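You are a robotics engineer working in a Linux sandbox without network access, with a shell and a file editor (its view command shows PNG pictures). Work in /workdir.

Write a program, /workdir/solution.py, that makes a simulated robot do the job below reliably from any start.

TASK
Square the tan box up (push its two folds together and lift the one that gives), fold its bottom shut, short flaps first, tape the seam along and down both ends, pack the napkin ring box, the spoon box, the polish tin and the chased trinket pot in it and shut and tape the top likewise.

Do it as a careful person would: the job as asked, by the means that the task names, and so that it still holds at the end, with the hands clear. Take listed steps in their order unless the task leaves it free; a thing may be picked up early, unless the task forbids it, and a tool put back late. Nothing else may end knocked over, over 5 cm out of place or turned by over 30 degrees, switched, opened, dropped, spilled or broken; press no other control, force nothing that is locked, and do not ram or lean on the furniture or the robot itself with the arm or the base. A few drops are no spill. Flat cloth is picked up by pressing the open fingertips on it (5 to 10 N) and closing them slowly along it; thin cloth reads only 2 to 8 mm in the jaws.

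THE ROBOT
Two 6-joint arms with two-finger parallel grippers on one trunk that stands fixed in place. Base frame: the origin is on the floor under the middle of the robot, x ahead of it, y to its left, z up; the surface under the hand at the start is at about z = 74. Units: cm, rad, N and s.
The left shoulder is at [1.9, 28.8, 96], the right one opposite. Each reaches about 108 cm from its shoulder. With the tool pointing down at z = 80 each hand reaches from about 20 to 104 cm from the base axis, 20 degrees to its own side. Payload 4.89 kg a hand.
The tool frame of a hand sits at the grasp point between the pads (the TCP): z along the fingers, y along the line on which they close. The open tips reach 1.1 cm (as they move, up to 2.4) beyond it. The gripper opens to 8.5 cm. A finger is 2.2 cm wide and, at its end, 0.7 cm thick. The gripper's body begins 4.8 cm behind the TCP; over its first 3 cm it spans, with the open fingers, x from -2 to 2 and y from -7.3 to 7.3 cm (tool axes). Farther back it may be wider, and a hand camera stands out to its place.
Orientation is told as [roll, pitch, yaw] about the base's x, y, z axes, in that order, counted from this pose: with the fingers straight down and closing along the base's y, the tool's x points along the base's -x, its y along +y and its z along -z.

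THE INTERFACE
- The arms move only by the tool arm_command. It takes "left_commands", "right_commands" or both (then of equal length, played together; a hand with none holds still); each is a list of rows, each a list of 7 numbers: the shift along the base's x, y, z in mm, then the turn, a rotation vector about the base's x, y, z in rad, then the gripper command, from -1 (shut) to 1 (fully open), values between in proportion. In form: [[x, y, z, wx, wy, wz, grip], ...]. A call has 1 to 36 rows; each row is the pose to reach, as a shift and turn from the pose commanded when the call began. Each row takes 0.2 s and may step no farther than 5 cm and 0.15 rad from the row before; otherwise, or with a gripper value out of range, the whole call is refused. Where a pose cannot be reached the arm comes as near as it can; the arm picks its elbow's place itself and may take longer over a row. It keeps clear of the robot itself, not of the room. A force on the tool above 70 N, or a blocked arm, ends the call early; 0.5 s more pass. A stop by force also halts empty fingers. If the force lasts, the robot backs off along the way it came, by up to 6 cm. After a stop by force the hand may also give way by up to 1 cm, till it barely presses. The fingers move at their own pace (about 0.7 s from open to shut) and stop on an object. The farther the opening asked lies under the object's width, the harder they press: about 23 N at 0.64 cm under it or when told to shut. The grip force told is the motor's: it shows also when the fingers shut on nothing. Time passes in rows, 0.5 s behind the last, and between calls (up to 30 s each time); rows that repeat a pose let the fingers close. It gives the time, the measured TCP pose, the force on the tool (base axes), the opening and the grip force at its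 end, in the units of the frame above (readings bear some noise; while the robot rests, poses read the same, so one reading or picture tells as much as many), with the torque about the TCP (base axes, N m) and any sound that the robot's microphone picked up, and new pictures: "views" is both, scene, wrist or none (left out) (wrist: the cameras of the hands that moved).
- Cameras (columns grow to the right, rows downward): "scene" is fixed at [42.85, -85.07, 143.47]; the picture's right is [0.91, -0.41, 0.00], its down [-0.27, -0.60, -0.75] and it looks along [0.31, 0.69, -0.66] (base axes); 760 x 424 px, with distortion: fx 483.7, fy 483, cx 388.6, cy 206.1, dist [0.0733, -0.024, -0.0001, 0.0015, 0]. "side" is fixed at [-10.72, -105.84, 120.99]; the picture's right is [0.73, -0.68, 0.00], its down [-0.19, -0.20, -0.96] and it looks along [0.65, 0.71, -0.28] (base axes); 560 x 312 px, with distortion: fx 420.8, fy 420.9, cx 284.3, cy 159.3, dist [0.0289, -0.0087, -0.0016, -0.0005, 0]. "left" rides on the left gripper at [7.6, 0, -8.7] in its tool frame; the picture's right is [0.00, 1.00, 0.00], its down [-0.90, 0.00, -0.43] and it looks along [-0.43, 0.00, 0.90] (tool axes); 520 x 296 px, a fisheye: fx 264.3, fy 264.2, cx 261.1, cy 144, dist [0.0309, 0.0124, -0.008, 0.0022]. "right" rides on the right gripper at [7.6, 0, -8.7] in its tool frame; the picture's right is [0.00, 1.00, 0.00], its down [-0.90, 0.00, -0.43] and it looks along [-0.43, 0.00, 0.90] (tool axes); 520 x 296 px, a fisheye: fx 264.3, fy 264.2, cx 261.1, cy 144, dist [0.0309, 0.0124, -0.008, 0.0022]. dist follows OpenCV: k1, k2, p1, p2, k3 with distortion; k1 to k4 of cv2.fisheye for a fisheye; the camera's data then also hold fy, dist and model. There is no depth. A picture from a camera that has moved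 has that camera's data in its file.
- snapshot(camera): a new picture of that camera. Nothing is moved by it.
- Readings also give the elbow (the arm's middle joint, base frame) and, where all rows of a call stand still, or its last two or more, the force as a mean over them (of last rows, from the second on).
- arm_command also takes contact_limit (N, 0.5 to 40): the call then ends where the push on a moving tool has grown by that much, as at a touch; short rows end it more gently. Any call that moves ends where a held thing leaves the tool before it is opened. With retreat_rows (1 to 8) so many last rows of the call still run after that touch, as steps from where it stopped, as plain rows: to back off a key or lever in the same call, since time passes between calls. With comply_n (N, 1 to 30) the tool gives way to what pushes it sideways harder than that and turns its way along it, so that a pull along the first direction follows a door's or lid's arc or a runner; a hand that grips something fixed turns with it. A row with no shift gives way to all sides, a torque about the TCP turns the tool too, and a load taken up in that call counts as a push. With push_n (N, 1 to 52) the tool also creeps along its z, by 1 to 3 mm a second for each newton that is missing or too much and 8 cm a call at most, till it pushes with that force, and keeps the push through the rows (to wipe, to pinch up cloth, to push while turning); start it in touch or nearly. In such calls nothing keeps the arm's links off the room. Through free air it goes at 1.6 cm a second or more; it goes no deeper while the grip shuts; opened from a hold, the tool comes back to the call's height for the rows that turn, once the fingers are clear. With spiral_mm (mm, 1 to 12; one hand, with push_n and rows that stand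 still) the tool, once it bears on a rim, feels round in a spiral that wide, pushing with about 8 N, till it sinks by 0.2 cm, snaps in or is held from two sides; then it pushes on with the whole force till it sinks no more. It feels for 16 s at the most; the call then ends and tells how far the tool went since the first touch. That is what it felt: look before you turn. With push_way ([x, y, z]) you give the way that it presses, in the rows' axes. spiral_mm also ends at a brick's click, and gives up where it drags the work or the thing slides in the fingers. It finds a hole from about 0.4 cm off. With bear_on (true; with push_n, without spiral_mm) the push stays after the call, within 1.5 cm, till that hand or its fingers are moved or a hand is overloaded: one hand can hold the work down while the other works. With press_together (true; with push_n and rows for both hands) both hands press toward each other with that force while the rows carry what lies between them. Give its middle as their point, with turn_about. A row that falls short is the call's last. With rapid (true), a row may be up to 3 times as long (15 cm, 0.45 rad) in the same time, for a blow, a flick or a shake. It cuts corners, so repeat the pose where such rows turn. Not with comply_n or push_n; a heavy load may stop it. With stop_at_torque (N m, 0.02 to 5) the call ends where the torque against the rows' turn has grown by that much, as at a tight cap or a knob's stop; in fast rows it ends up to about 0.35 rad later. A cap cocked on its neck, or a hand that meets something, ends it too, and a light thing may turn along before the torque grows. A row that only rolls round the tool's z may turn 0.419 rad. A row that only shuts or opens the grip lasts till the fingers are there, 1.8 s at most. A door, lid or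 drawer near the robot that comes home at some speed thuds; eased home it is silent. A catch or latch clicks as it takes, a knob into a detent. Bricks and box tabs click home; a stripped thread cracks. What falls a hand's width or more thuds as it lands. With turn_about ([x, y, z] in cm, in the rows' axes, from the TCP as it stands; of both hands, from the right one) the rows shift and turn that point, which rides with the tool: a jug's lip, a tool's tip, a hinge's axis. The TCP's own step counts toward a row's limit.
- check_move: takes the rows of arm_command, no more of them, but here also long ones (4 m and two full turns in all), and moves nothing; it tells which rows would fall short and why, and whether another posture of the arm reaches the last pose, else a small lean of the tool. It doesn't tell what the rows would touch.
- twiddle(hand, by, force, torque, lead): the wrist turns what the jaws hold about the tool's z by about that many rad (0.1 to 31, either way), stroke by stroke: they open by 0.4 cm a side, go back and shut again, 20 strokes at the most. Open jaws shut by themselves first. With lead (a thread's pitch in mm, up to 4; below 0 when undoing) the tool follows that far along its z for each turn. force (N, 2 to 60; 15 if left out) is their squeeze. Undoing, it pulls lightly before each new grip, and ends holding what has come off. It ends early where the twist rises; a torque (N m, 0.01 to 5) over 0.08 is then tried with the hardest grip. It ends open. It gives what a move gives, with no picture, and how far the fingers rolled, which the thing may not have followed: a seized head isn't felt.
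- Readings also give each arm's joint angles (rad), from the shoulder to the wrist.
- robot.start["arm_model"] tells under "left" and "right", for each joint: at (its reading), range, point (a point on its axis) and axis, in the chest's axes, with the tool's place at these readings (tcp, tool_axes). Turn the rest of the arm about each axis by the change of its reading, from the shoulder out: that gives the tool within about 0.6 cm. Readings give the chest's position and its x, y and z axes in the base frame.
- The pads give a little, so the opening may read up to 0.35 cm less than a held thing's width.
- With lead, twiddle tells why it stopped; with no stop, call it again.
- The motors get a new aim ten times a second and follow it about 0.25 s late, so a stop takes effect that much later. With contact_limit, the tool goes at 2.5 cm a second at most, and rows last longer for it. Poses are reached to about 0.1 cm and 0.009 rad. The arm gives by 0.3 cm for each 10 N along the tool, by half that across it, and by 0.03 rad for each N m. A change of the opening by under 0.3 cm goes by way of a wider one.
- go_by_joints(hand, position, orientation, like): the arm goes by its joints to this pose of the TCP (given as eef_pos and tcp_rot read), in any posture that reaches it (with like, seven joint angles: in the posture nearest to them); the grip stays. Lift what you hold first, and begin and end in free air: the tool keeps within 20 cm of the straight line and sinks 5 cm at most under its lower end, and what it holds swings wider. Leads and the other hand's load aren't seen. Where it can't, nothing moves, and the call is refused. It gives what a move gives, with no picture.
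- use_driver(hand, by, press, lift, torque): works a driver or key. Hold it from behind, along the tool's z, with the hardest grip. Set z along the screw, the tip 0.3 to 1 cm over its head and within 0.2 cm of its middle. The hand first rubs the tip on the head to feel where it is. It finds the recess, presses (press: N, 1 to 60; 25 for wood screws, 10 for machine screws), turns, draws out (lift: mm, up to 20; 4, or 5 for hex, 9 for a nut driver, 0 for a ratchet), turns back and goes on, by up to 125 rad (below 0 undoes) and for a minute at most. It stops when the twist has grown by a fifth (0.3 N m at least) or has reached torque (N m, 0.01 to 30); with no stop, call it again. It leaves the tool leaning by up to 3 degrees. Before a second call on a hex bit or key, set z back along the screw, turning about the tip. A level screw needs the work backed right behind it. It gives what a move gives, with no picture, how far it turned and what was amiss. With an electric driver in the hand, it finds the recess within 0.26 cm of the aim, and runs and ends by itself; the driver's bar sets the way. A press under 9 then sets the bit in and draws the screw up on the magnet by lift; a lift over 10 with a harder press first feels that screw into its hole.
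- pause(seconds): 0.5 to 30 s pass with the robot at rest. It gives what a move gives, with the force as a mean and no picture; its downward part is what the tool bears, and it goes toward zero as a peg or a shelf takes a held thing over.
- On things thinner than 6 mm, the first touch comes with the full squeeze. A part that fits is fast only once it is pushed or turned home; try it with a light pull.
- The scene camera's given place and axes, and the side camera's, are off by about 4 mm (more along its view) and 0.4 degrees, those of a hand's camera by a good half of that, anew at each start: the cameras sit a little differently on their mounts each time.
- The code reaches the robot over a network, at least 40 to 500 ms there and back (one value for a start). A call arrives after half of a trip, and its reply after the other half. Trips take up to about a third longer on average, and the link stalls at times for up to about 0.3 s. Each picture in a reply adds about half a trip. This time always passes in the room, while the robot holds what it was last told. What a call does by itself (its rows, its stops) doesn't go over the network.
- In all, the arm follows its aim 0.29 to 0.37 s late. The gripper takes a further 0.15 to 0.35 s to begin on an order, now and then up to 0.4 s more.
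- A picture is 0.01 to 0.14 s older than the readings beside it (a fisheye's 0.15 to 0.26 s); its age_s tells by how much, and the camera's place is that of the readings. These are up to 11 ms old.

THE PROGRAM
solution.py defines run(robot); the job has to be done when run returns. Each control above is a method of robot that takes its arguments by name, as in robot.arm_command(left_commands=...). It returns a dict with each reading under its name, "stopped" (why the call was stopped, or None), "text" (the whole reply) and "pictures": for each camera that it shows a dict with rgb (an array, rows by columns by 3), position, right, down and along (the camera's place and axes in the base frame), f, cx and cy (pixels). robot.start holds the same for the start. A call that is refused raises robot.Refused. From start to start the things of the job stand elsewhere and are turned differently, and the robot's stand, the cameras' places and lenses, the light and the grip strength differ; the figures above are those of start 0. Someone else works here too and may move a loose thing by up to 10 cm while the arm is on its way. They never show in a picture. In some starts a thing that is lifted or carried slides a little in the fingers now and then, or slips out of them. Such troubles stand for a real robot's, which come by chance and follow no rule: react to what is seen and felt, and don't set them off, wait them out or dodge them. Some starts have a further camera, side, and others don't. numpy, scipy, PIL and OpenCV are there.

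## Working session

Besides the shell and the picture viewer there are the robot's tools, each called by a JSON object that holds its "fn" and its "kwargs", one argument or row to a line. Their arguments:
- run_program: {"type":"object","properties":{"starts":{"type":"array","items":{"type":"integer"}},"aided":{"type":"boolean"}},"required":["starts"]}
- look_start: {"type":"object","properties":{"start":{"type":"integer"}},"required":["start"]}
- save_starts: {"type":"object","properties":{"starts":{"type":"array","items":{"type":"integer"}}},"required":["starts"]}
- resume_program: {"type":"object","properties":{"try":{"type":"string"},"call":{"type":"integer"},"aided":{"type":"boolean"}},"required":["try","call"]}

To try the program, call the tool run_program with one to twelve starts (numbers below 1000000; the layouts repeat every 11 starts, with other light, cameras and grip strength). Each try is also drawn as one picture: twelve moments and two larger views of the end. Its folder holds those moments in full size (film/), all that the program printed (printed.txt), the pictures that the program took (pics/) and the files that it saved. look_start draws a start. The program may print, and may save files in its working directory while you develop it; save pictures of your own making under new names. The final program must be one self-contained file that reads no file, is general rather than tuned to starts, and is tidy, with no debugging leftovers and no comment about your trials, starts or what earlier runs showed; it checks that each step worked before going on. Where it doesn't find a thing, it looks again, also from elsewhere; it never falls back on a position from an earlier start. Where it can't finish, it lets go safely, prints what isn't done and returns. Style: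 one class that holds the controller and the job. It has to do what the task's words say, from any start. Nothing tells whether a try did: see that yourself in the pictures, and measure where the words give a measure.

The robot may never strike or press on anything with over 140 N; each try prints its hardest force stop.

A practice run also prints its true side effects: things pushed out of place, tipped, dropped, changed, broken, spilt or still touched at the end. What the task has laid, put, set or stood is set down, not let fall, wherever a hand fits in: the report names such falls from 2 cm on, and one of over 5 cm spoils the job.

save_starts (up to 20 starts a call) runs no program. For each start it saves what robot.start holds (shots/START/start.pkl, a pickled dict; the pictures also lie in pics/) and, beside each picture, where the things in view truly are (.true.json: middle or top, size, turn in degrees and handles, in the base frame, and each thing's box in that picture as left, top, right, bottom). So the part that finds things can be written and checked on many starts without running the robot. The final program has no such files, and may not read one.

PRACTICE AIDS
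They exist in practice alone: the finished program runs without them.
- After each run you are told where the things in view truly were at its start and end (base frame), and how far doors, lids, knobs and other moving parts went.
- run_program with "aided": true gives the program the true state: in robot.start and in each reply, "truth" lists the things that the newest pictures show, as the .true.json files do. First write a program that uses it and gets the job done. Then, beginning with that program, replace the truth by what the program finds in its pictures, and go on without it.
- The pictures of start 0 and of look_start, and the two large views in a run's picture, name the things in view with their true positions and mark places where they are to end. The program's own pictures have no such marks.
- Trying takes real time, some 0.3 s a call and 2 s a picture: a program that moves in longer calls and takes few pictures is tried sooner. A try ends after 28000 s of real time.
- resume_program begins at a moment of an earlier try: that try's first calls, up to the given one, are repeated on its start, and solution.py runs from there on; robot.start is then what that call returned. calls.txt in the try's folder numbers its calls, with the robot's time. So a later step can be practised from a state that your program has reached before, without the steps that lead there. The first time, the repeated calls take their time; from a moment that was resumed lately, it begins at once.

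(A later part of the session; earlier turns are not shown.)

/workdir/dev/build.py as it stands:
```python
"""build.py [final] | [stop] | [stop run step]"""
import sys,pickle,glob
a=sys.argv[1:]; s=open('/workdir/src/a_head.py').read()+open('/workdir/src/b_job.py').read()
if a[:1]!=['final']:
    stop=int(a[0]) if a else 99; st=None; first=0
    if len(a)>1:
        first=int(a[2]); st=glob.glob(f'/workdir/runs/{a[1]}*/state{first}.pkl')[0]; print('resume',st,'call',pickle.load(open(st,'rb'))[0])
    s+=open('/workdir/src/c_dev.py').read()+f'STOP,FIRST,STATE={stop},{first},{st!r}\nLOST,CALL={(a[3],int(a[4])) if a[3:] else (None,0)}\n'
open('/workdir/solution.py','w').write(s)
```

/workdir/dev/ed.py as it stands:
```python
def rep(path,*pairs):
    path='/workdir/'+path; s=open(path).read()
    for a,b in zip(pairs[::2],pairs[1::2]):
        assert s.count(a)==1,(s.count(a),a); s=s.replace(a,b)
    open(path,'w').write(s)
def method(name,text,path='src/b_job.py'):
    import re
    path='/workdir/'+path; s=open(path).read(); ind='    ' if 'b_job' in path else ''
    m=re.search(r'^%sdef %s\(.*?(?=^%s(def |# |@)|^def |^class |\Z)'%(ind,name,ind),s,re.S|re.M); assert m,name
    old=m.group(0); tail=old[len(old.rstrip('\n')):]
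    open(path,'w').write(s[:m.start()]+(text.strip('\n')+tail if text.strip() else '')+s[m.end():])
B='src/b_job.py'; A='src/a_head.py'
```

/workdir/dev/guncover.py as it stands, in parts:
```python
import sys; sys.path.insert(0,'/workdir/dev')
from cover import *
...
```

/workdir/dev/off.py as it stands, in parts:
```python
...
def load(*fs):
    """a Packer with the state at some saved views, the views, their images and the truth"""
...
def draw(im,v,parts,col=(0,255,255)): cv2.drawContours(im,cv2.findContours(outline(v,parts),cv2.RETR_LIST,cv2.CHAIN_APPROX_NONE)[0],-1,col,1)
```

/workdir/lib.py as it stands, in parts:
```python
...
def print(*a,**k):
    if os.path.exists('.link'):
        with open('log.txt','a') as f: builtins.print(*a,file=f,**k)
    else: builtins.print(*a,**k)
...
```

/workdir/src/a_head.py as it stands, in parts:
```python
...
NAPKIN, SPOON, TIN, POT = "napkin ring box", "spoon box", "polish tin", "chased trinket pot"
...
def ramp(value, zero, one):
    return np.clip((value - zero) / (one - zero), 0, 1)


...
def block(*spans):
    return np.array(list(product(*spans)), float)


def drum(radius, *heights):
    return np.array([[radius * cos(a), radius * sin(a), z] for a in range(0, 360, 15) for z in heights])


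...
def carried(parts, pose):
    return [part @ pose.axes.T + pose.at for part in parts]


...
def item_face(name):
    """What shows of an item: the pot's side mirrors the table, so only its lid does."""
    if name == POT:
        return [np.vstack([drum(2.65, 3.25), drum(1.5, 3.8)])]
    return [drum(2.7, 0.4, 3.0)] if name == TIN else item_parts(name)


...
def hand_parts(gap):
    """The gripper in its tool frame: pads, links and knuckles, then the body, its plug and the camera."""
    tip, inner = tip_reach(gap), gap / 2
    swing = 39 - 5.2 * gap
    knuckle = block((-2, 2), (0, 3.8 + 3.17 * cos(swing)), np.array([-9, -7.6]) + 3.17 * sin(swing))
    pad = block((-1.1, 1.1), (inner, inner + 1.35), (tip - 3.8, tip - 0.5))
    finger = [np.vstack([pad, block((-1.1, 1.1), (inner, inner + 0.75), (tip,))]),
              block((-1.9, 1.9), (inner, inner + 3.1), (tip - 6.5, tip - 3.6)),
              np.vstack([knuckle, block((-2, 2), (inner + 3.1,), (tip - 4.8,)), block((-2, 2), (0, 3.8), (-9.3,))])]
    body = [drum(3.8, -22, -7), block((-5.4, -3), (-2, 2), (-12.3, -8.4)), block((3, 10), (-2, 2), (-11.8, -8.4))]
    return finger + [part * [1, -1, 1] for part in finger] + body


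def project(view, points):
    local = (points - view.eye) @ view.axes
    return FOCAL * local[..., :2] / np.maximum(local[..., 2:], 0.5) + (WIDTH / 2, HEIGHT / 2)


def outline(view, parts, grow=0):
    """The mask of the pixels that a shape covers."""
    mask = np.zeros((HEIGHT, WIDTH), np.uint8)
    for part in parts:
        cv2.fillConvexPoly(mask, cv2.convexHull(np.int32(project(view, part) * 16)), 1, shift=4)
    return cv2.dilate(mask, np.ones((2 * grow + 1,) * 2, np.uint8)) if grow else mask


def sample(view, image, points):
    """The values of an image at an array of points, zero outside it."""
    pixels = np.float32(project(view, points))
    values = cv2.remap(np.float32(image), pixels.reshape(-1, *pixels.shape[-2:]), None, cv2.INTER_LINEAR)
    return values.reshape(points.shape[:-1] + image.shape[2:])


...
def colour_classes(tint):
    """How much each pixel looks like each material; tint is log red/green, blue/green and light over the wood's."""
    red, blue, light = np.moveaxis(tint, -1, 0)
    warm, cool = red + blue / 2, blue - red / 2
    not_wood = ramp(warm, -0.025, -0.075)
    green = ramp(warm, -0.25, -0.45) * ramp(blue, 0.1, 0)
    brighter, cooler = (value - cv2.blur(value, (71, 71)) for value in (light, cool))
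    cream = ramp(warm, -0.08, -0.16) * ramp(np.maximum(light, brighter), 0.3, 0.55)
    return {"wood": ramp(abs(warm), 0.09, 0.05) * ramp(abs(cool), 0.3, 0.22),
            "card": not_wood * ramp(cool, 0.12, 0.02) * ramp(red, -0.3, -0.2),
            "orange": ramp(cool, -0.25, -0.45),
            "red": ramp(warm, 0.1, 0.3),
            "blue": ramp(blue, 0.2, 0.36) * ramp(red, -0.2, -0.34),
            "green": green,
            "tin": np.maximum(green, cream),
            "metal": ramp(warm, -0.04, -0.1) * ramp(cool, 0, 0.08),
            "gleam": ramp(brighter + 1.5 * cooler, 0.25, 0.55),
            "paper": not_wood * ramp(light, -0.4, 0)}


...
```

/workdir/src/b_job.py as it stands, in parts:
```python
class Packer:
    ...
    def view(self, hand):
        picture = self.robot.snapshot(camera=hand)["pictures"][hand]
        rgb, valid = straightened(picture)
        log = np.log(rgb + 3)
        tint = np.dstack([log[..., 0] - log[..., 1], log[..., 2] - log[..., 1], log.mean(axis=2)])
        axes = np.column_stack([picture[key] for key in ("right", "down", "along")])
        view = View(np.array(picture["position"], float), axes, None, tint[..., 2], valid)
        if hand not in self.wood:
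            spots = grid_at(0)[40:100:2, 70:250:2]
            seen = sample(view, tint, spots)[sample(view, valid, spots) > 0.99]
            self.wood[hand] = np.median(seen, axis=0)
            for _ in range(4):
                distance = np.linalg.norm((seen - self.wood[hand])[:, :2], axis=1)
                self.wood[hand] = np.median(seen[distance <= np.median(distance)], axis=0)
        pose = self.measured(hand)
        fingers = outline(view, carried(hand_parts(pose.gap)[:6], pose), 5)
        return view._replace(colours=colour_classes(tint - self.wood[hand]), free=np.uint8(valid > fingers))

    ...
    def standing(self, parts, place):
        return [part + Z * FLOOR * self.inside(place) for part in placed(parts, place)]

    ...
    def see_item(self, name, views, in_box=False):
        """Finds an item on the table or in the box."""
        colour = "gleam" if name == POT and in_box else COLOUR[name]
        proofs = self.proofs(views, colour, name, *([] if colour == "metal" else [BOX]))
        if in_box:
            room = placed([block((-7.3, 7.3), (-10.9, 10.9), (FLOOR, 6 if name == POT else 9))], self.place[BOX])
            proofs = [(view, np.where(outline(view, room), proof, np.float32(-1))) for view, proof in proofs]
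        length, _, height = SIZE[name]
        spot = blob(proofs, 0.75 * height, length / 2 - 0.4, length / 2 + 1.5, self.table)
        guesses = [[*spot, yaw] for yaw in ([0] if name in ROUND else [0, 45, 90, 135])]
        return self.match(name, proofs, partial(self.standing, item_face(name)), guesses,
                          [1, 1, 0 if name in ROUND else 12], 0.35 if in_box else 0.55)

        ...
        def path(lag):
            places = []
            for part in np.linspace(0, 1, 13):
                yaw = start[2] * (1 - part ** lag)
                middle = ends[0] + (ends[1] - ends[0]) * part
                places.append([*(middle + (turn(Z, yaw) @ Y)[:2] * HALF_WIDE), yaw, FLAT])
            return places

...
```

```bash
cd /workdir && cat > /tmp/e5.py <<'EOF'
import sys; sys.path.insert(0,'/workdir/dev')
from ed import *
rep(A,'''    brighter, cooler = (value - cv2.blur(value, (71, 71)) for value in (light, cool))
    cream = ramp(warm, -0.08, -0.16) * ramp(np.maximum(light, brighter), 0.3, 0.55)
''','''    cream = ramp(warm, -0.08, -0.16) * ramp(light - np.minimum(cv2.blur(light, (71, 71)), 0), 0.3, 0.55)
    sheen = cool + 0.15 * light
    ground = cv2.morphologyEx(cv2.blur(sheen, (31, 31)), cv2.MORPH_OPEN, np.ones((1, 81), np.uint8))
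''','ramp(brighter + 1.5 * cooler, 0.25, 0.55)','ramp(sheen - ground, 0.1, 0.18)')
rep(B,'0.35 if in_box else 0.55','0.33 if in_box else 0.55')
EOF
python3 /tmp/e5.py; grep -n "SEE chased" runs/043_start26/log.txt | head -20 | cut -c1-150;  grep -n -B5 "c=0.71" runs/043_start26/log.txt | head -20 | cut -c1-150
```

```text
10:   SEE chased trinket pot [71.67 30.15  0.  ] c=0.89 TRUE [71.6, 30.6, 75.9] 97.0 0
196:   SEE chased trinket pot [71.38 30.43  0.  ] c=0.79 TRUE [71.6, 30.6, 75.9] 97.0 0
210:   SEE chased trinket pot [71.76 -0.4   0.  ] c=0.33 TRUE [73.1, 1.1, 76.6] -9.0 180
215:   SEE chased trinket pot [124.22  10.72   0.  ] c=0.37 TRUE [73.1, 1.1, 76.6] -9.0 180
220:   SEE chased trinket pot [124.96 -66.23   0.  ] c=0.30 TRUE [73.1, 1.1, 76.6] -9.0 180
225:   SEE chased trinket pot [126.5  24.5   0. ] c=0.29 TRUE [73.1, 1.1, 76.6] -9.0 180
230:   SEE chased trinket pot [ 93.68 -26.6    0.  ] c=0.71 TRUE [73.1, 1.1, 76.6] -9.0 180
237:   SEE chased trinket pot [71.61 -0.47  0.  ] c=0.29 TRUE [73.1, 1.1, 76.6] -9.0 180
242:   SEE chased trinket pot [126.25  40.25   0.  ] c=0.25 TRUE [73.1, 1.1, 76.6] -9.0 180
247:   SEE chased trinket pot [124.    10.45   0.  ] c=0.39 TRUE [73.1, 1.1, 76.6] -9.0 180
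252:   SEE chased trinket pot [124.74  24.46   0.  ] c=0.38 TRUE [73.1, 1.1, 76.6] -9.0 180
257:   SEE chased trinket pot [ 94.33 -27.53   0.  ] c=0.75 TRUE [73.1, 1.1, 76.6] -9.0 180
264:   SEE chased trinket pot [71.8  -0.59  0.  ] c=0.30 TRUE [73.1, 1.1, 76.6] -9.0 180
269:   SEE chased trinket pot [124.8   41.42   0.  ] c=0.39 TRUE [73.1, 1.1, 76.6] -9.0 180
274:   SEE chased trinket pot [124.   11.2   0. ] c=0.39 TRUE [73.1, 1.1, 76.6] -9.0 180
279:   SEE chased trinket pot [125.52  12.53   0.  ] c=0.40 TRUE [73.1, 1.1, 76.6] -9.0 180
284:   SEE chased trinket pot [ 94.07 -26.51   0.  ] c=0.72 TRUE [73.1, 1.1, 76.6] -9.0 180
291:   SEE chased trinket pot [71.87 -0.44  0.  ] c=0.32 TRUE [73.1, 1.1, 76.6] -9.0 180
296:   SEE chased trinket pot [124.74  40.37   0.  ] c=0.39 TRUE [73.1, 1.1, 76.6] -9.0 180
301:   SEE chased trinket pot [124.59  11.64   0.  ] c=0.34 TRUE [73.1, 1.1, 76.6] -9.0 180
225-   SEE chased trinket pot [126.5  24.5   0. ] c=0.29 TRUE [73.1, 1.1, 76.6] -9.0 180
226-217 [504] take_stock/find_item/travel l [ 86.   20.8 103.5] F[0 0 0] g8.5
227-   SEE napkin ring box [79.74 20.15 90.28] c=0.82 TRUE [79.9, 19.9, 76.2] -89.0 0
228-   SEE spoon box [64.96 17.46 20.06] c=0.83 TRUE [65.4, 17.3, 75.3] 19.0 0
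229-   SEE polish tin [89.59 16.21  0.  ] c=0.82 TRUE [90.0, 15.9, 75.5] -3.0 0
230:   SEE chased trinket pot [ 93.68 -26.6    0.  ] c=0.71 TRUE [73.1, 1.1, 76.6] -9.0 180
```

```bash
cd /workdir && cat > /tmp/t.py <<'EOF'
import sys; sys.path.insert(0,'/workdir/dev')
from off import *
j,V,I,T=load('043_start26/v218')
P=j.standing(item_face(POT),[93.68,-26.6,0]); print(project(V[0],P[0]).min(0),project(V[0],P[0]).max(0), sample(V[0],V[0].free,P[0]).mean())
draw(I[0],V[0],P); cv2.imwrite('/tmp/g.png',np.vstack([I[0],np.uint8(np.dstack([V[0].colours['metal']*V[0].free*255]*3))]))
EOF
python3 /tmp/t.py
```

```text
[425.36 356.95] [450.7  372.98] 0.62434894
```

View /tmp/g.png

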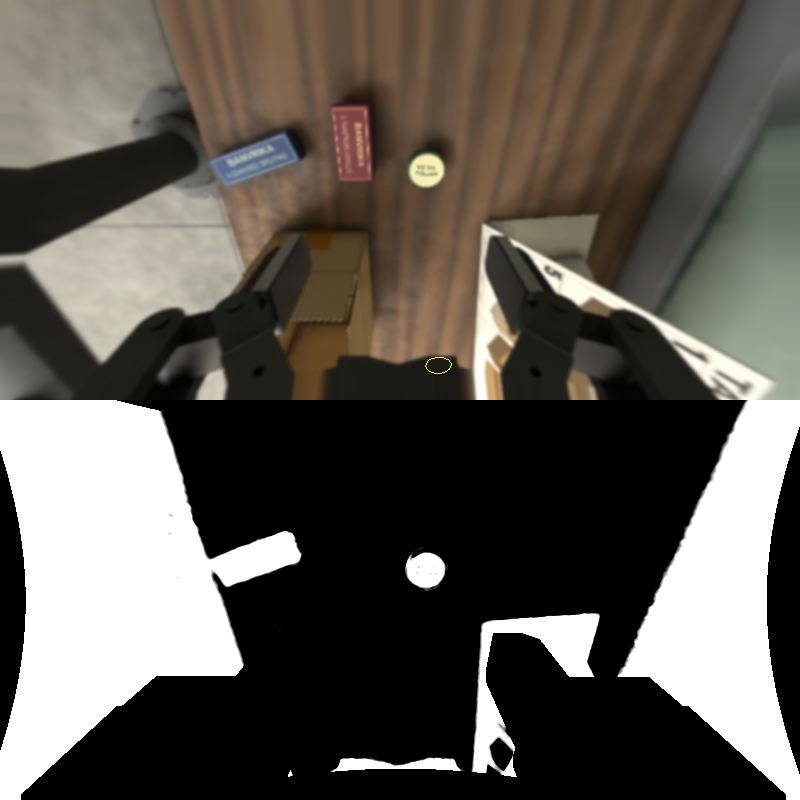

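```bash
cd /workdir && python3 - <<'EOF'
import sys; sys.path.insert(0,'/workdir/dev')
from ed import *
rep(B,'''        fingers = outline(view, carried(hand_parts(pose.gap)[:6], pose), 5)
''','''        own = outline(view, carried(hand_parts(pose.gap)[:7], pose), 5)
''','valid > fingers','valid > own')
EOF
python3 /tmp/t.py; (python3 dev/reg.py 043_start2 > /tmp/r1.txt 2>&1 &  python3 dev/reg.py 043_start3 042_start2 042_start13 > /tmp/r2.txt 2>&1; wait); cut -c1-230 /tmp/r1.txt /tmp/r2.txt | grep -v "start26/v[34]" | head -70
```

```text
[425.36 356.95] [450.7  372.98] 0.62434894
043_start24/v287_left pack/find_item/look_into_box chased trinket pot True [ 70.2 -13.9   0. ] 0.84 old (array([ 70.16, -13.66,   0.  ]), 0.93) true ([70.0, -14.2, 76.6], 0)
043_start24 53 fits
043_start25/v291_left pack/find_item/look_into_box chased trinket pot True [ 71.1 -13.7   0. ] 0.79 old (array([ 71.21, -13.54,   0.  ]), 0.91) true ([71.0, -14.4, 76.6], 0)
043_start25/v358_right take_stock/find_gun tape gun False [ 73.2  -5.8 -87.6   0. ] 0.0 old (array([ 96.63, -39.97, 166.6 , -90.  ]), 0.59) true None
043_start25 36 fits
043_start26/v210_left take_stock/find_item/look_into_box chased trinket pot True [72.7  0.4  0. ] 0.45 old (array([71.76, -0.4 ,  0.  ]), 0.33) true ([73.1, 1.1, 76.6], 180)
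043_start26/v218_left take_stock/find_item chased trinket pot True [ 93.7 -26.6   0. ] 0.71 old (array([ 93.68, -26.6 ,   0.  ]), 0.71) true ([73.1, 1.1, 76.6], 180)
043_start26/v224_left take_stock/find_item/look_into_box chased trinket pot True [72.8  0.3  0. ] 0.45 old (array([71.61, -0.47,  0.  ]), 0.29) true ([73.1, 1.1, 76.6], 180)
043_start26/v232_left take_stock/find_item chased trinket pot True [ 94.3 -27.5   0. ] 0.75 old (array([ 94.33, -27.53,   0.  ]), 0.75) true ([73.1, 1.1, 76.6], 180)
043_start26/v238_left take_stock/find_item/look_into_box chased trinket pot True [72.7  0.4  0. ] 0.43 old (array([71.8 , -0.59,  0.  ]), 0.3) true ([73.1, 1.1, 76.6], 180)
043_start26/v246_left take_stock/find_item chased trinket pot True [ 94.1 -26.5   0. ] 0.72 old (array([ 94.07, -26.51,   0.  ]), 0.72) true ([73.1, 1.1, 76.6], 180)
043_start26/v252_left take_stock/find_item/look_into_box chased trinket pot True [73.   0.2  0. ] 0.46 old (array([71.87, -0.44,  0.  ]), 0.32) true ([73.1, 1.1, 76.6], 180)
043_start26/v260_left take_stock/find_item chased trinket pot True [ 92.8 -26.9   0. ] 0.68 old (array([ 92.83, -26.9 ,   0.  ]), 0.68) true ([73.1, 1.1, 76.6], 180)
043_start26 84 fits
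043_start27 40 fits
043_start28/v209_left take_stock/find_item/look_into_box chased trinket pot True [73.  -4.7  0. ] 0.72 old (array([72.91, -4.7 ,  0.  ]), 0.82) true ([73.1, -4.7, 76.4], 5)
043_start28 46 fits
043_start29 33 fits
043_start30 57 fits
043_start31 16 fits
043_start32/v188_left take_stock/find_item/look_into_box chased trinket pot True [74.1  0.3  0. ] 0.42 old (array([73.2 , -0.54,  0.  ]), 0.4) true ([74.0, 0.5, 76.6], 0)
043_start32/v192_left pack/park/pick/find_item/look_into_box chased trinket pot True [73.9  0.3  0. ] 0.4 old (array([73.05, -0.56,  0.  ]), 0.38) true ([74.0, 0.5, 76.6], 0)
043_start32 46 fits
043_start33/v248_left take_stock/find_item spoon box True [74.3 13.1 80.1] 0.94 old (array([74.29, 13.12, 80.12]), 0.94) true ([73.0, 13.3, 77.6], 157)
043_start33 61 fits
042_start20/v243_left take_stock/find_item/look_into_box spoon box True [68.2 -6.8 82.6] 0.59 old (array([ 61.17, -11.24, 178.78]), 0.39) true ([68.8, -6.3, 78.6], 67)
042_start20/v243_left take_stock/find_item/look_into_box chased trinket pot True [ 70.  -14.6   0. ] 0.77 old (array([68.62, -2.65,  0.  ]), 0.65) true ([70.4, -14.9, 76.6], 0)
042_start20/v253_right take_stock/find_item napkin ring box False [ 41.7 -94.7  40. ] 0.0 old None true ([91.9, 14.0, 76.2], 0)
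042_start20/v255_right take_stock/find_item napkin ring box False [ 45. -95.   0.] 0.0 old None true ([91.9, 14.0, 76.2], 0)
042_start20/v257_right take_stock/find_item napkin ring box False [ 35.9 -88.7  22.7] 0.0 old None true ([91.9, 14.0, 76.2], 0)
042_start20/v263_left take_stock/find_item/look_into_box spoon box True [67.9 -7.  79.7] 0.49 old (array([ 61.37, -11.76,   3.67]), 0.38) true ([68.8, -6.3, 78.6], 67)
042_start20/v263_left take_stock/find_item/look_into_box chased trinket pot True [ 70.  -14.5   0. ] 0.8 old (array([68.6 , -2.58,  0.  ]), 0.64) true ([70.4, -14.9, 76.6], 0)
042_start20/v273_right take_stock/find_item napkin ring box False [ 41.7 -94.7  40. ] 0.0 old None true ([91.9, 14.0, 76.2], 0)
042_start20/v275_right take_stock/find_item napkin ring box False [ 45. -95.   0.] 0.0 old None true ([91.9, 14.0, 76.2], 0)
042_start20/v277_right take_stock/find_item napkin ring box False [ 34.3 -90.   41.6] 0.0 old None true ([91.9, 14.0, 76.2], 0)
042_start20/v283_left take_stock/find_item/look_into_box spoon box True [67.8 -6.8 85.8] 0.49 old (array([ 61.08, -11.46, 179.95]), 0.4) true ([68.8, -6.3, 78.6], 67)
042_start20/v283_left take_stock/find_item/look_into_box chased trinket pot True [ 69.9 -14.6   0. ] 0.79 old (array([68.65, -2.6 ,  0.  ]), 0.64) true ([70.4, -14.9, 76.6], 0)
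042_start20/v287_left pack/park/pick/find_item/look_into_box spoon box True [68. -7. 83.] 0.52 old (array([66.65, -7.02, 74.25]), 0.45) true ([68.8, -6.3, 78.6], 67)
042_start20/v287_left pack/park/pick/find_item/look_into_box chased trinket pot True [ 69.9 -14.6   0. ] 0.74 old (array([68.66, -2.65,  0.  ]), 0.64) true ([70.4, -14.9, 76.6], 0)
042_start20 61 fits
042_start21/v247_left pack/find_item/look_into_box chased trinket pot True [ 70.5 -14.2   0. ] 0.83 old (array([ 70.51, -14.03,   0.  ]), 0.93) true ([70.7, -14.7, 76.6], 0)
042_start21 30 fits
042_start23/v227_left take_stock/find_item/look_into_box chased trinket pot True [ 73.4 -11.1   0. ] 0.84 old (array([ 73.27, -11.06,   0.  ]), 0.96) true ([73.5, -11.0, 76.6], 0)
042_start23 35 fits
042_start13 19 fits
```

View /tmp/g.png

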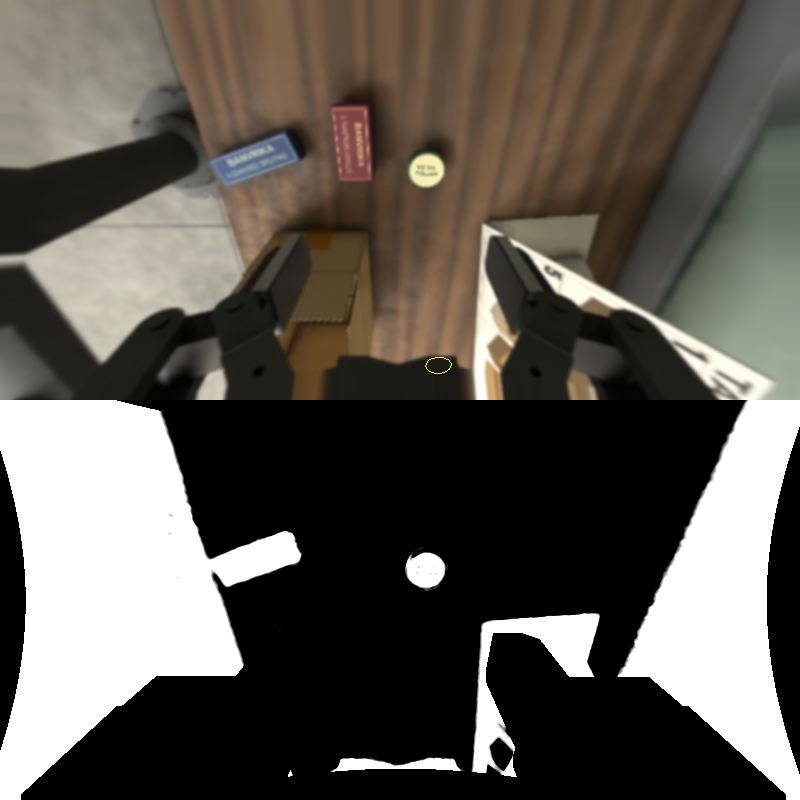

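```bash
cd /workdir && python3 - <<'EOF'
import sys; sys.path.insert(0,'/workdir/dev')
from ed import *
rep(A,'''then the body, its plug and the camera''','''then palm, body, plug and camera''',
'''    body = [drum(3.8, -22, -7), block((-5.4, -3), (-2, 2), (-12.3, -8.4)), block((3, 10), (-2, 2), (-11.8, -8.4))]
''','''    body = [block((-2, 2), (-2, 2), (-9, -4.8)), drum(3.8, -22, -7),
            block((-5.4, -3), (-2, 2), (-12.3, -8.4)), block((3, 10), (-2, 2), (-11.8, -8.4))]
''')
EOF
python3 /tmp/t.py; (python3 dev/dry.py 0 1 2 3 4 > /tmp/r1.txt 2>&1 & python3 dev/dry.py 5 6 7 8 9 10 > /tmp/r2.txt 2>&1; wait); cut -c1-200 /tmp/r1.txt /tmp/r2.txt | tail -40; python3 dev/build.py 99 043_start25 20 "tape gun" 350
```

```text
[425.36 356.95] [450.7  372.98] 0.0
The box is packed, and taped at the bottom and the top.
  bench [73. -7.  0.] leaflet [111.55 -14.94   4.35] [68.9 -6.6 90. ] time 823
start 5
  park chased trinket pot [71. 13.  0.] -> [70. 18.  0.] (345, 0, 0, 0) 0.4s
  park spoon box [79. 11. 90.] -> [80. 20. 90.] (180, 0, 0, 0) 0.3s
  park napkin ring box [ 94.   5. 107.] -> [ 92.  12. 107.] (180, 15, 0, 0) 0.3s
  park polish tin [61. -2.  0.] -> [64. 26.  0.] (330, 0, 0, 0) 0.3s
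The box is packed, and taped at the bottom and the top.
  bench [73. -7.  0.] leaflet [115.24 -16.93   1.51] [68.9 -6.6 90. ] time 862
start 6
  park polish tin [72. 16.  0.] -> [74. 24.  0.] (345, 0, 0, 0) 0.4s
  park napkin ring box [101.  13. 139.] -> [ 92.  18. 139.] (180, 25, 0, 0) 0.2s
  park spoon box [ 82.  13. 100.] -> [ 82.  32. 100.] (180, 0, 0, 0) 0.3s
The box is packed, and taped at the bottom and the top.
  bench [73.  -2.6  0. ] leaflet [114.82 -18.39   6.73] [68.9 -2.2 90. ] time 840
start 7
  park polish tin [75. 17.  0.] -> [74. 18.  0.] (345, 0, 0, 0) 0.3s
The box is packed, and taped at the bottom and the top.
  bench [73.   -5.39  0.  ] leaflet [113.73  -9.99  -0.26] [68.9  -4.99 90.  ] time 795
start 8
  park spoon box [ 89.   6. 161.] -> [ 88.  16. 161.] (180, 0, 0, 0) 0.2s
  park polish tin [72.  4.  0.] -> [72. 18.  0.] (345, 0, 0, 0) 0.3s
  slide napkin ring box [102.  -4.  21.] -> [97.  1. 21.] 0.1s
  park napkin ring box [102.  -4.  21.] -> [92. 26. 21.] (0, 30, 0, 0) 0.4s
   WARN l~napk 0.73 clear_bench/park/park/put_aside/travel [88. 26. 80.]
  park chased trinket pot [86. -4.  0.] -> [88. 26.  0.] (345, 15, 0, 0) 0.3s
  park napkin ring box [92. 26. 21.] -> [76. 30. 21.] (0, 0, 0, 0) 0.3s
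  park spoon box [ 88.  16. 161.] -> [ 74.  28. 161.] (180, -5, 0, 0) 0.4s
  park napkin ring box [76. 30. 21.] -> [84. 34. -9.] (0, 0, -15, 0) 0.3s
The box is packed, and taped at the bottom and the top.
  bench [74. -7.  0.] leaflet [108.05 -34.6   -0.05] [69.9 -6.6 90. ] time 957
start 9
  park napkin ring box [93.  5. 70.] -> [92. 18. 40.] (0, 0, -8, 0) 0.4s
  park chased trinket pot [72.  2.  0.] -> [68. 18.  0.] (285, 0, 0, 0) 0.4s
The box is packed, and taped at the bottom and the top.
  bench [74. -7.  0.] leaflet [119.02 -20.52  -1.84] [69.9 -6.6 90. ] time 824
start 10
  park spoon box [ 79.  12. 178.] -> [ 74.  16. 178.] (180, 0, 0, 0) 0.2s
The box is packed, and taped at the bottom and the top.
  bench [74. -7.  0.] leaflet [121.26 -16.9   -4.13] [69.9 -6.6 90. ] time 796
resume /workdir/runs/043_start25/state20.pkl call 339
```

{"fn": "resume_program", "kwargs": {
  "try": "043_start25",
  "call": 350,
  "aided": true
}}

```text
start 25: the program ran to its end; ended at 1153 s after 79 calls; force stops 0; side effects: none; picture: runs/050_start25/film.png
truly, at the start (base frame, cm): napkin ring box middle [81.2, 19.5, 76.2], turned 54.0 degrees; tan box inside top [83.3, -6.5, 81.8], turned -122.0 degrees; spoon box middle [91.8, 17.1, 75.3], turned -88.0 degrees; polish tin middle [68.7, 10.0, 75.5], turned -118.0 degrees; chased trinket pot middle [68.4, 20.8, 75.9], turned -155.0 degrees; tan box right bottom flap middle [70.0, -20.0, 74.4], turned to -0.0 degrees (shut 90.0, open 0.0); tan box back bottom flap middle [71.6, -16.9, 75.1], turned to 0.0 degrees (shut 90.0, open 0.0); tan box right wall middle [77.6, -24.8, 74.4], turned to 2.0 degrees (shut 90.0, open 0.0); tan box back wall middle [79.5, -21.9, 75.1], turned to 178.0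 degrees (shut 90.0, open 0.0); tan box front bottom flap middle [79.5, -4.2, 74.2], turned to 0.0 degrees (shut 90.0, open 0.0); tan box left bottom flap middle [81.7, -1.4, 74.8], turned to 0.0 degrees (shut 90.0, open 0.0); tan box right top flap middle [85.2, -29.6, 74.4], turned to -0.0 degrees (shut 90.0, open 0.0); tan box back top flap middle [87.4, -26.9, 75.1], turned to 0.0 degrees (shut 90.0, open 0.0); tan box left wall middle [89.4, -6.2, 74.8], turned to 2.0 degrees (shut 90.0, open 0.0); tan box front top flap middle [95.4, -14.2, 74.2], turned to 0.0 degrees (shut 90.0, open 0.0)
truly, at the end (base frame, cm): tan box middle [78.4, -5.5, 79.7], turned -38.0 degrees; napkin ring box middle [70.7, -13.4, 76.8], turned 143.0 degrees; tan box inside top [73.6, -11.6, 74.8], turned -38.0 degrees; spoon box middle [77.1, -10.0, 76.0], turned -41.0 degrees; polish tin middle [68.6, -4.7, 76.2], turned 130.0 degrees; chased trinket pot middle [77.8, -18.6, 76.6], turned 166.0 degrees; tan box left top flap middle [68.0, -7.1, 84.9], turned to 90.0 degrees (shut 90.0, open 0.0); tan box right top flap middle [79.5, -16.2, 84.9], turned to 90.0 degrees (shut 90.0, open 0.0); tan box left wall middle [64.9, -4.7, 79.7], turned to 89.1 degrees (shut 90.0, open 0.0); tan box front top flap middle [76.0, -8.5, 85.3], turned to 90.3 degrees (shut 90.0, open 0.0); tan box back top flap middle [71.4, -14.7, 85.3], turned to 90.1 degrees (shut 90.0, open 0.0); tan box right wall middle [82.5, -18.6, 79.7], turned to 89.1 degrees (shut 90.0, open 0.0); tan box back wall middle [69.0, -17.7, 79.7], turned to 90.9 degrees (shut 90.0, open 0.0); tan box left bottom flap middle [68.0, -7.1, 74.5], turned to 89.7 degrees (shut 90.0, open 0.0); blue tape gun middle [88.7, -49.6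, 76.9], turned 35.0 degrees; tan box right bottom flap middle [79.5, -16.2, 74.5], turned to 89.7 degrees (shut 90.0, open 0.0)
truly, parts that move: tan box right bottom flap turns from 90 (shut) to 0 (open) degrees: -0 at the start, -0 to 155.2 on the way, 89.7 at the end; tan box back bottom flap turns from 90 (shut) to 0 (open) degrees: 0 at the start, 0 to 90.4 on the way, 90 at the end; tan box right wall turns from 90 (shut) to 0 (open) degrees: 2 at the start, 2 to 135 on the way, 89.1 at the end; tan box back wall turns from 90 (shut) to 0 (open) degrees: 178 at the start, 45 to 178 on the way, 90.9 at the end; tan box front bottom flap turns from 90 (shut) to 0 (open) degrees: 0 at the start, -0.1 to 90.4 on the way, 90 at the end; tan box left bottom flap turns from 90 (shut) to 0 (open) degrees: 0 at the start, 0 to 147 on the way, 89.7 at the end; tan box right top flap turns from 90 (shut) to 0 (open) degrees: -0 at the start, -0 to 146.4 on the way, 90 at the end; tan box back top flap turns from 90 (shut) to 0 (open) degrees: 0 at the start, 0 to 90.3 on the way, 90.1 at the end
The box is packed, and taped at the bottom and the top.
```

```bash
cd /workdir; head -60 runs/050_start25/log.txt | cut -c1-200
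```

```text
351 [948] back_off l [67.6 -6.3 91.3] F[0 0 1] g6.6
352 [950] back_off r [ 76.1 -50.8 100.9] F[0 0 0] g0.0
353 [955] back_off/travel l [ 52.   15.9 118.8] F[0 1 1] g8.5 r [ 51.9 -42.  119.1] F[0 0 1] g8.6
354 [958] take_stock/find_box/travel l [ 61.2   6.8 117.2] F[0 0 0] g8.5 r [ 61.1 -29.7 117.6] F[0 0 0] g8.6
   SEE tan box [ 74.   -11.5   51.44   0.    88.    88.    60.82  56.63] c=0.90 TRUE [ 73.6 -11.6  79.7] 52.0 backT=53.3 frontT=53.2 leftT=87.8 leftW=89.1 rightT=88.8 rightW=89.1
357 [962] take_stock/find_gun/travel r [ 52.  -42.  119.1] F[0 0 0] g8.6
   SEE tape gun [ 96.38 -39.86 167.08 -90.  ] c=0.59 
=== step 20 tape the top (call 358) 22:55:02
359 [966] tape/lay_tape/travel l [67.5 -6.4 94.4] F[0 1 0] g6.5
360 [969] tape/lay_tape l [67.5 -6.4 87.9] F[ 0 -2 10] g6.6
361 [971] tape/lay_tape/press l [67.6 -6.4 87.4] F[ 0 -2 12] g6.7
362 [973] tape/lay_tape/press/bear l [67.5 -6.4 87.3] F[ 2 -2 19] g6.6
363 [976] tape/lay_tape/take_gun/travel r [ 86.1 -37.5  92.2] F[0 0 0] g8.6
   SEE tape gun [  96.32  -39.96 -194.28  -90.  ] c=0.85 TRUE [96.0, -39.6, 77.2] 166.0 90
365 [979] tape/lay_tape/take_gun r [ 86.  -37.5  86.7] F[0 0 0] g8.6
366 [982] tape/lay_tape/take_gun r [ 86.1 -37.4  82.2] F[0 0 0] g8.6
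367 [984] tape/lay_tape/take_gun r [ 86.1 -37.4  82.3] F[0 0 1] g5.4
370 [1004] tape/lay_tape/take_gun/right_gun r [ 73.2 -49.9  85.6] F[ 0 -1 -4] g5.4
371 [1007] tape/lay_tape/take_gun/right_gun r [ 73.2 -49.9  82.5] F[ 0  0 -4] g5.4 stopped in row 9 (right hand): the force on the tool changed by as much as was asked; the commanded pose now lies on 
372 [1009] tape/lay_tape/take_gun/right_gun/let_go_of_gun r [ 73.2 -49.8  82.5] F[ 0  0 -1] g8.5
373 [1011] tape/lay_tape/take_gun/right_gun/let_go_of_gun r [ 72.2 -55.9  90.5] F[0 0 0] g8.5
374 [1018] tape/lay_tape/take_gun/right_gun/find_gun/travel r [ 51.9 -42.1 119.1] F[0 0 0] g8.5
   SEE tape gun [ 62.74 -48.53 -29.89   0.  ] c=0.90 
376 [1025] tape/lay_tape/take_gun/travel r [ 66.6 -50.6  87.2] F[0 0 0] g7.1
   SEE tape gun [ 62.6  -48.14 -30.52   0.  ] c=0.93 TRUE [62.5, -48.3, 76.9] -30.0 0
378 [1027] tape/lay_tape/take_gun r [ 66.4 -50.4  81.9] F[0 0 0] g4.5
379 [1030] tape/lay_tape/take_gun r [ 66.4 -50.4  77.4] F[-1  0  0] g4.5
380 [1032] tape/lay_tape/take_gun r [ 66.4 -50.4  77.3] F[0 0 0] g2.2
   GRIP [ 4.15 -0.07  0.94 44.  ] [-0.23 -0.05 -0.05] [ 9.15  1.79 -0.03] True
382 [1035] tape/lay_tape/bear l [67.6 -6.4 87.4] F[ 0  2 13] g6.6
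383 [1037] tape/lay_tape/bear l [67.6 -6.4 87.3] F[ 0  0 19] g6.7
384 [1044] tape/lay_tape/carry_gun r [ 88.1 -23.4  99.5] F[ 1  0 -4] g2.2
385 [1046] tape/lay_tape r [ 86.6 -22.2  99.3] F[ 0  0 -4] g2.2
   GRIP [ 4.07 -0.1   0.94 43.9 ] [-0.23  0.07 -0.02] [ 9.08  1.8  -0.03] True
387 [1048] tape/lay_tape/roll r [ 85.3 -20.9  99.6] F[ 4 -4 -4] g2.2 heard: rip
388 [1050] tape/lay_tape/roll r [ 85.3 -20.9  99.6] F[ 5 -4 -5] g2.2
389 [1052] tape/lay_tape/roll r [ 85.2 -20.9 102.1] F[ 5 -4 -5] g2.2 heard: rip
390 [1055] tape/lay_tape/roll r [ 85.2 -20.9 104.5] F[ 4 -3 -4] g2.2 heard: rip
391 [1056] tape/lay_tape/roll r [ 85.1 -20.8 105.4] F[ 1 -1 -3] g2.2 heard: rip
392 [1058] tape/lay_tape/roll r [ 85.  -20.7 105.4] F[ 2 -2 -3] g2.2
393 [1059] tape/lay_tape/roll r [ 84.8 -20.5 105.7] F[ 2 -2 -1] g2.2
394 [1061] tape/lay_tape/roll r [ 84.5 -20.3 105.8] F[1 0 0] g2.2
395 [1062] tape/lay_tape/roll r [ 84.1 -20.  105.8] F[1 0 4] g2.2
396 [1065] tape/lay_tape/roll r [ 82.  -18.4 106. ] F[1 0 3] g2.2 heard: rip
397 [1068] tape/lay_tape/roll r [ 78.6 -15.7 106.1] F[0 0 3] g2.2 heard: rip
398 [1071] tape/lay_tape/roll r [ 74.2 -12.2 106. ] F[1 0 3] g2.2 heard: rip, rip
399 [1073] tape/lay_tape l [67.6 -6.3 92. ] F[0 0 0] g8.5
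400 [1076] tape/lay_tape l [78.2 -5.2 88.4] F[0 0 0] g0.0
401 [1078] tape/lay_tape/press l [78.2 -5.2 87.8] F[-5  1 19] g0.0
402 [1080] tape/lay_tape/roll r [ 74.2 -12.2 106. ] F[1 0 3] g2.2
403 [1084] tape/lay_tape/roll r [ 69.2  -8.2 105.4] F[ 0 -1  4] g2.2 heard: rip, rip
404 [1088] tape/lay_tape/roll r [ 63.5  -3.7 103.8] F[1 0 5] g2.2 heard: rip
405 [1092] tape/lay_tape/roll r [ 58.1   0.6 101.6] F[ 1 -1  5] g2.2 heard: rip, rip
406 [1095] tape/lay_tape/roll r [53.4  4.4 98.9] F[1 0 5] g2.2 heard: rip, rip
407 [1099] tape/lay_tape r [50.9  6.5 95.4] F[-1  0 -4] g2.2
408 [1101] tape/lay_tape/roll r [51.4  6.1 95.3] F[-2  2 -4] g2.2 heard: rip
409 [1103] tape/lay_tape/roll r [51.5  6.  93.7] F[-5  3 -4] g2.2 heard: rip
410 [1105] tape/lay_tape/roll r [51.5  6.  91.5] F[-4  4 -3] g2.2 heard: rip
411 [1108] tape/lay_tape/roll r [53.4  4.5 94.1] F[-4  3 -4] g2.2
412 [1110] tape/lay_tape/roll r [55.4  2.9 96.2] F[-4  3 -4] g2.2
```

```bash
cd /workdir && cp -r src dev/src_050 && python3 dev/build.py && tail -3 solution.py; df -h /workdir | tail -1
```

```text
    d.run()
STOP,FIRST,STATE=99,0,None
LOST,CALL=(None, 0)
/dev/vda        252G  4.6G   77G   6% /
```

{"fn": "run_program", "kwargs": {
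  "starts": [34,35,36,37,38,39,40,41,42,43,44]
}}

```text
start 34: the program ran to its end; ended at 474 s after 191 calls; force stops 0; side effects: none; picture: runs/051_start34/film.png
truly, at the start (base frame, cm): tan box middle [83.5, -14.6, 74.2], turned -118.0 degrees; napkin ring box middle [99.3, 14.8, 76.2], turned -109.0 degrees; tan box inside top [79.1, -12.3, 81.8], turned -118.0 degrees; spoon box middle [87.9, 10.0, 75.3], turned 91.0 degrees; polish tin middle [73.2, 10.1, 75.5], turned -179.0 degrees; chased trinket pot middle [69.4, 23.0, 75.9], turned -63.0 degrees; tan box back wall middle [76.4, -27.8, 75.1], turned to 178.0 degrees (shut 90.0, open 0.0); tan box right bottom flap middle [66.8, -26.7, 74.4], turned to -0.0 degrees (shut 90.0, open 0.0); tan box back bottom flap middle [68.2, -23.4, 75.1], turned to 0.0 degrees (shut 90.0, open 0.0); tan box back top flap middle [84.7, -32.3, 75.1], turned to 0.0 degrees (shut 90.0, open 0.0); tan box front bottom flap middle [75.2, -10.2, 74.2], turned to 0.0 degrees (shut 90.0, open 0.0); tan box left wall middle [85.2, -11.5, 74.8], turned to 2.0 degrees (shut 90.0, open 0.0); tan box front top flap middle [91.8, -19.0, 74.2], turned to 0.0 degrees (shut 90.0, open 0.0); tan box left bottom flap middle [77.2, -7.3, 74.8], turned to 0.0 degrees (shut 90.0, open 0.0); tan box left top flap middle [93.1, -15.8, 74.8], turned to 0.0 degrees (shut 90.0, open 0.0); blue tape gun middle [86.0, -58.4, 76.9], turned 4.0 degrees
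truly, at the end (base frame, cm): tan box middle [78.1, -8.4, 87.1], turned -43.0 degrees; napkin ring box middle [91.8, 26.1, 76.2], turned -109.0 degrees; tan box inside top [83.3, -2.8, 92.1], turned -43.0 degrees; spoon box middle [82.0, 32.1, 75.3], turned 88.0 degrees; polish tin middle [77.9, 17.9, 75.5], turned -179.0 degrees; chased trinket pot middle [69.4, 23.0, 75.9], turned -63.0 degrees; tan box left bottom flap middle [77.8, 2.5, 91.7], turned to 99.4 degrees (shut 90.0, open 0.0); tan box left wall middle [75.0, 5.0, 87.1], turned to 92.0 degrees (shut 90.0, open 0.0); tan box front bottom flap middle [78.4, -8.0, 96.5], turned to 7.6 degrees (shut 90.0, open 0.0); tan box back bottom flap middle [86.1, 1.0, 95.0], turned to 52.9 degrees (shut 90.0, open 0.0)
truly, parts that move: tan box back wall turns from 90 (shut) to 0 (open) degrees: 178 at the start, 45 to 178 on the way, 88 at the end; tan box right bottom flap turns from 90 (shut) to 0 (open) degrees: -0 at the start, -0 to 136.2 on the way, 85.6 at the end; tan box back bottom flap turns from 90 (shut) to 0 (open) degrees: 0 at the start, 0 to 90.6 on the way, 52.9 at the end; tan box back top flap turns from 90 (shut) to 0 (open) degrees: 0 at the start, 0 to 15.8 on the way, 5.5 at the end; tan box front bottom flap turns from 90 (shut) to 0 (open) degrees: 0 at the start, -0.1 to 21.2 on the way, 7.6 at the end; tan box left wall turns from 90 (shut) to 0 (open) degrees: 2 at the start, 2 to 135 on the way, 92 at the end; tan box front top flap turns from 90 (shut) to 0 (open) degrees: 0 at the start, -0.1 to 1.3 on the way, -0.1 at the end; tan box left bottom flap turns from 90 (shut) to 0 (open) degrees: 0 at the start, 0 to 165.6 on the way, 99.4 at the end
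Trying again, because the hands do not get hold of the box.
Trying again, because a long flap still stands up.
Trying again, because a flap was missed.
Trying again, because a pose is out of reach.
Trying again, because a pose is out of reach.
Stopped, because a pose is out of reach. Not done: fold the long flaps of the bottom, tape the bottom, turn the box back, lay the box on its side, stand it top up, pack the chased trinket pot, pack the spoon box, pack the polish tin, pack the napkin ring box, fold the short flaps of the top, turn the box for taping the top, fold the long flaps of the top, tape the top.

start 35: the program ran to its end; ended at 910 s after 361 calls; force stops 0; side effects: none; picture: runs/051_start35/film.png
truly, at the start (base frame, cm): tan box middle [76.2, -15.9, 74.2], turned -63.0 degrees; napkin ring box middle [97.4, 17.2, 76.2], turned -14.0 degrees; tan box inside top [71.8, -18.2, 81.8], turned -63.0 degrees; spoon box middle [77.5, 10.2, 75.3], turned 76.0 degrees; polish tin middle [80.0, 22.8, 75.5], turned -150.0 degrees; chased trinket pot middle [64.7, 12.9, 75.9], turned 100.0 degrees; tan box left bottom flap middle [66.6, -16.9, 74.8], turned to 0.0 degrees (shut 90.0, open 0.0); tan box front bottom flap middle [67.9, -20.2, 74.2], turned to 0.0 degrees (shut 90.0, open 0.0); tan box left wall middle [74.6, -12.8, 74.8], turned to 2.0 degrees (shut 90.0, open 0.0); tan box back bottom flap middle [74.8, -33.5, 75.1], turned to 0.0 degrees (shut 90.0, open 0.0); tan box right bottom flap middle [76.8, -36.5, 74.4], turned to -0.0 degrees (shut 90.0, open 0.0); tan box back wall middle [83.1, -29.2, 75.1], turned to 178.0 degrees (shut 90.0, open 0.0); tan box left top flap middle [82.6, -8.7, 74.8], turned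 to 0.0 degrees (shut 90.0, open 0.0)
truly, at the end (base frame, cm): tan box middle [77.7, -4.8, 79.7], turned -38.0 degrees; napkin ring box middle [70.1, -13.9, 76.9], turned -37.0 degrees; tan box inside top [73.0, -10.9, 74.8], turned -38.0 degrees; spoon box middle [77.2, -10.5, 76.0], turned -39.0 degrees; polish tin middle [68.1, -4.6, 76.2], turned -8.0 degrees; chased trinket pot middle [77.7, -18.3, 76.6], turned 76.0 degrees; tan box left top flap middle [67.3, -6.4, 84.9], turned to 90.1 degrees (shut 90.0, open 0.0); tan box right top flap middle [78.9, -15.5, 84.9], turned to 90.0 degrees (shut 90.0, open 0.0); tan box left wall middle [64.2, -4.1, 79.7], turned to 89.2 degrees (shut 90.0, open 0.0); tan box front top flap middle [75.4, -7.8, 85.3], turned to 90.3 degrees (shut 90.0, open 0.0); tan box back top flap middle [70.8, -14.1, 85.3], turned to 90.2 degrees (shut 90.0, open 0.0); tan box right wall middle [81.9, -17.8, 79.7], turned to 89.2 degrees (shut 90.0, open 0.0); tan box back wall middle [68.5, -17.1, 79.7], turned to 90.8 degrees (shut 90.0, open 0.0); blue tape gun middle [83.1, -48.5, 76.9], turned 2.0 degrees; tan box left bottom flap middle [67.3, -6.4, 74.5], turned to 89.7 degrees (shut 90.0, open 0.0); tan box right bottom flap middle [78.9, -15.5, 74.5], turned to 89.7 degrees (shut 90.0, open 0.0)
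truly, parts that move: tan box left bottom flap turns from 90 (shut) to 0 (open) degrees: 0 at the start, 0 to 160 on the way, 89.7 at the end; tan box front bottom flap turns from 90 (shut) to 0 (open) degrees: 0 at the start, -0.1 to 90.5 on the way, 90 at the end; tan box left wall turns from 90 (shut) to 0 (open) degrees: 2 at the start, 2 to 135 on the way, 89.2 at the end; tan box back bottom flap turns from 90 (shut) to 0 (open) degrees: 0 at the start, 0 to 90.4 on the way, 90 at the end; tan box right bottom flap turns from 90 (shut) to 0 (open) degrees: -0 at the start, -0 to 142.3 on the way, 89.7 at the end; tan box back wall turns from 90 (shut) to 0 (open) degrees: 178 at the start, 45 to 178 on the way, 90.8 at the end; tan box left top flap turns from 90 (shut) to 0 (open) degrees: 0 at the start, 0 to 148.5 on the way, 90.1 at the end; tan box front top flap turns from 90 (shut) to 0 (open) degrees: 0 at the start, 0 to 90.3 on the way, 90.3 at the end
The box is packed, and taped at the bottom and the top.

start 36: the program ran to its end; ended at 854 s after 336 calls; force stops 0; side effects: none; picture: runs/051_start36/film.png
truly, at the start (base frame, cm): tan box middle [87.5, -9.2, 74.2], turned -122.0 degrees; napkin ring box middle [81.2, 19.5, 76.2], turned 54.0 degrees; tan box inside top [83.3, -6.5, 81.8], turned -122.0 degrees; spoon box middle [91.8, 17.1, 75.3], turned -88.0 degrees; polish tin middle [68.7, 10.0, 75.5], turned -118.0 degrees; chased trinket pot middle [68.4, 20.8, 75.9], turned -155.0 degrees; tan box right bottom flap middle [70.0, -20.0, 74.4], turned to -0.0 degrees (shut 90.0, open 0.0); tan box back bottom flap middle [71.6, -16.9, 75.1], turned to 0.0 degrees (shut 90.0, open 0.0); tan box right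 wall middle [77.6, -24.8, 74.4], turned to 2.0 degrees (shut 90.0, open 0.0); tan box back wall middle [79.5, -21.9, 75.1], turned to 178.0 degrees (shut 90.0, open 0.0)
truly, at the end (base frame, cm): tan box middle [78.8, -5.2, 79.7], turned -39.0 degrees; napkin ring box middle [71.0, -13.9, 76.9], turned 141.0 degrees; tan box inside top [74.0, -11.2, 74.8], turned -39.0 degrees; spoon box middle [77.8, -9.9, 76.0], turned -40.0 degrees; polish tin middle [69.6, -4.9, 76.2], turned 24.0 degrees; chased trinket pot middle [78.1, -18.5, 76.6], turned 165.0 degrees; tan box left top flap middle [68.4, -6.6, 84.9], turned to 90.1 degrees (shut 90.0, open 0.0); tan box right top flap middle [79.8, -15.9, 84.9], turned to 90.0 degrees (shut 90.0, open 0.0); tan box left wall middle [65.4, -4.2, 79.7], turned to 89.3 degrees (shut 90.0, open 0.0); tan box front top flap middle [76.4, -8.2, 85.3], turned to 90.3 degrees (shut 90.0, open 0.0); tan box back top flap middle [71.7, -14.3, 85.3], turned to 90.2 degrees (shut 90.0, open 0.0); tan box right wall middle [82.8, -18.2, 79.7], turned to 89.3 degrees (shut 90.0, open 0.0); tan box back wall middle [69.3, -17.3, 79.7], turned to 90.7 degrees (shut 90.0, open 0.0); tan box left bottom flap middle [68.4, -6.6, 74.5], turned to 89.7 degrees (shut 90.0, open 0.0); blue tape gun middle [88.8, -49.5, 76.9], turned 35.0 degrees; tan box right bottom flap middle [79.8, -15.9, 74.5], turned to 89.7 degrees (shut 90.0, open 0.0)
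truly, parts that move: tan box right bottom flap turns from 90 (shut) to 0 (open) degrees: -0 at the start, -0 to 153.6 on the way, 89.7 at the end; tan box back bottom flap turns from 90 (shut) to 0 (open) degrees: 0 at the start, 0 to 90.4 on the way, 90 at the end; tan box right wall turns from 90 (shut) to 0 (open) degrees: 2 at the start, 2 to 135 on the way, 89.3 at the end; tan box back wall turns from 90 (shut) to 0 (open) degrees: 178 at the start, 45 to 178 on the way, 90.7 at the end; tan box left bottom flap turns from 90 (shut) to 0 (open) degrees: 0 at the start, 0 to 145.3 on the way, 89.7 at the end; tan box left wall turns from 90 (shut) to 0 (open) degrees: 2 at the start, 2 to 135 on the way, 89.3 at the end; tan box front bottom flap turns from 90 (shut) to 0 (open) degrees: 0 at the start, -0.1 to 90.4 on the way, 90 at the end; tan box left top flap turns from 90 (shut) to 0 (open) degrees: 0 at the start, 0 to 147.6 on the way, 90.1 at the end
The box is packed, and taped at the bottom and the top.

start 37: the program ran to its end; ended at 954 s after 334 calls; force stops 0; side effects: none; picture: runs/051_start37/film.png
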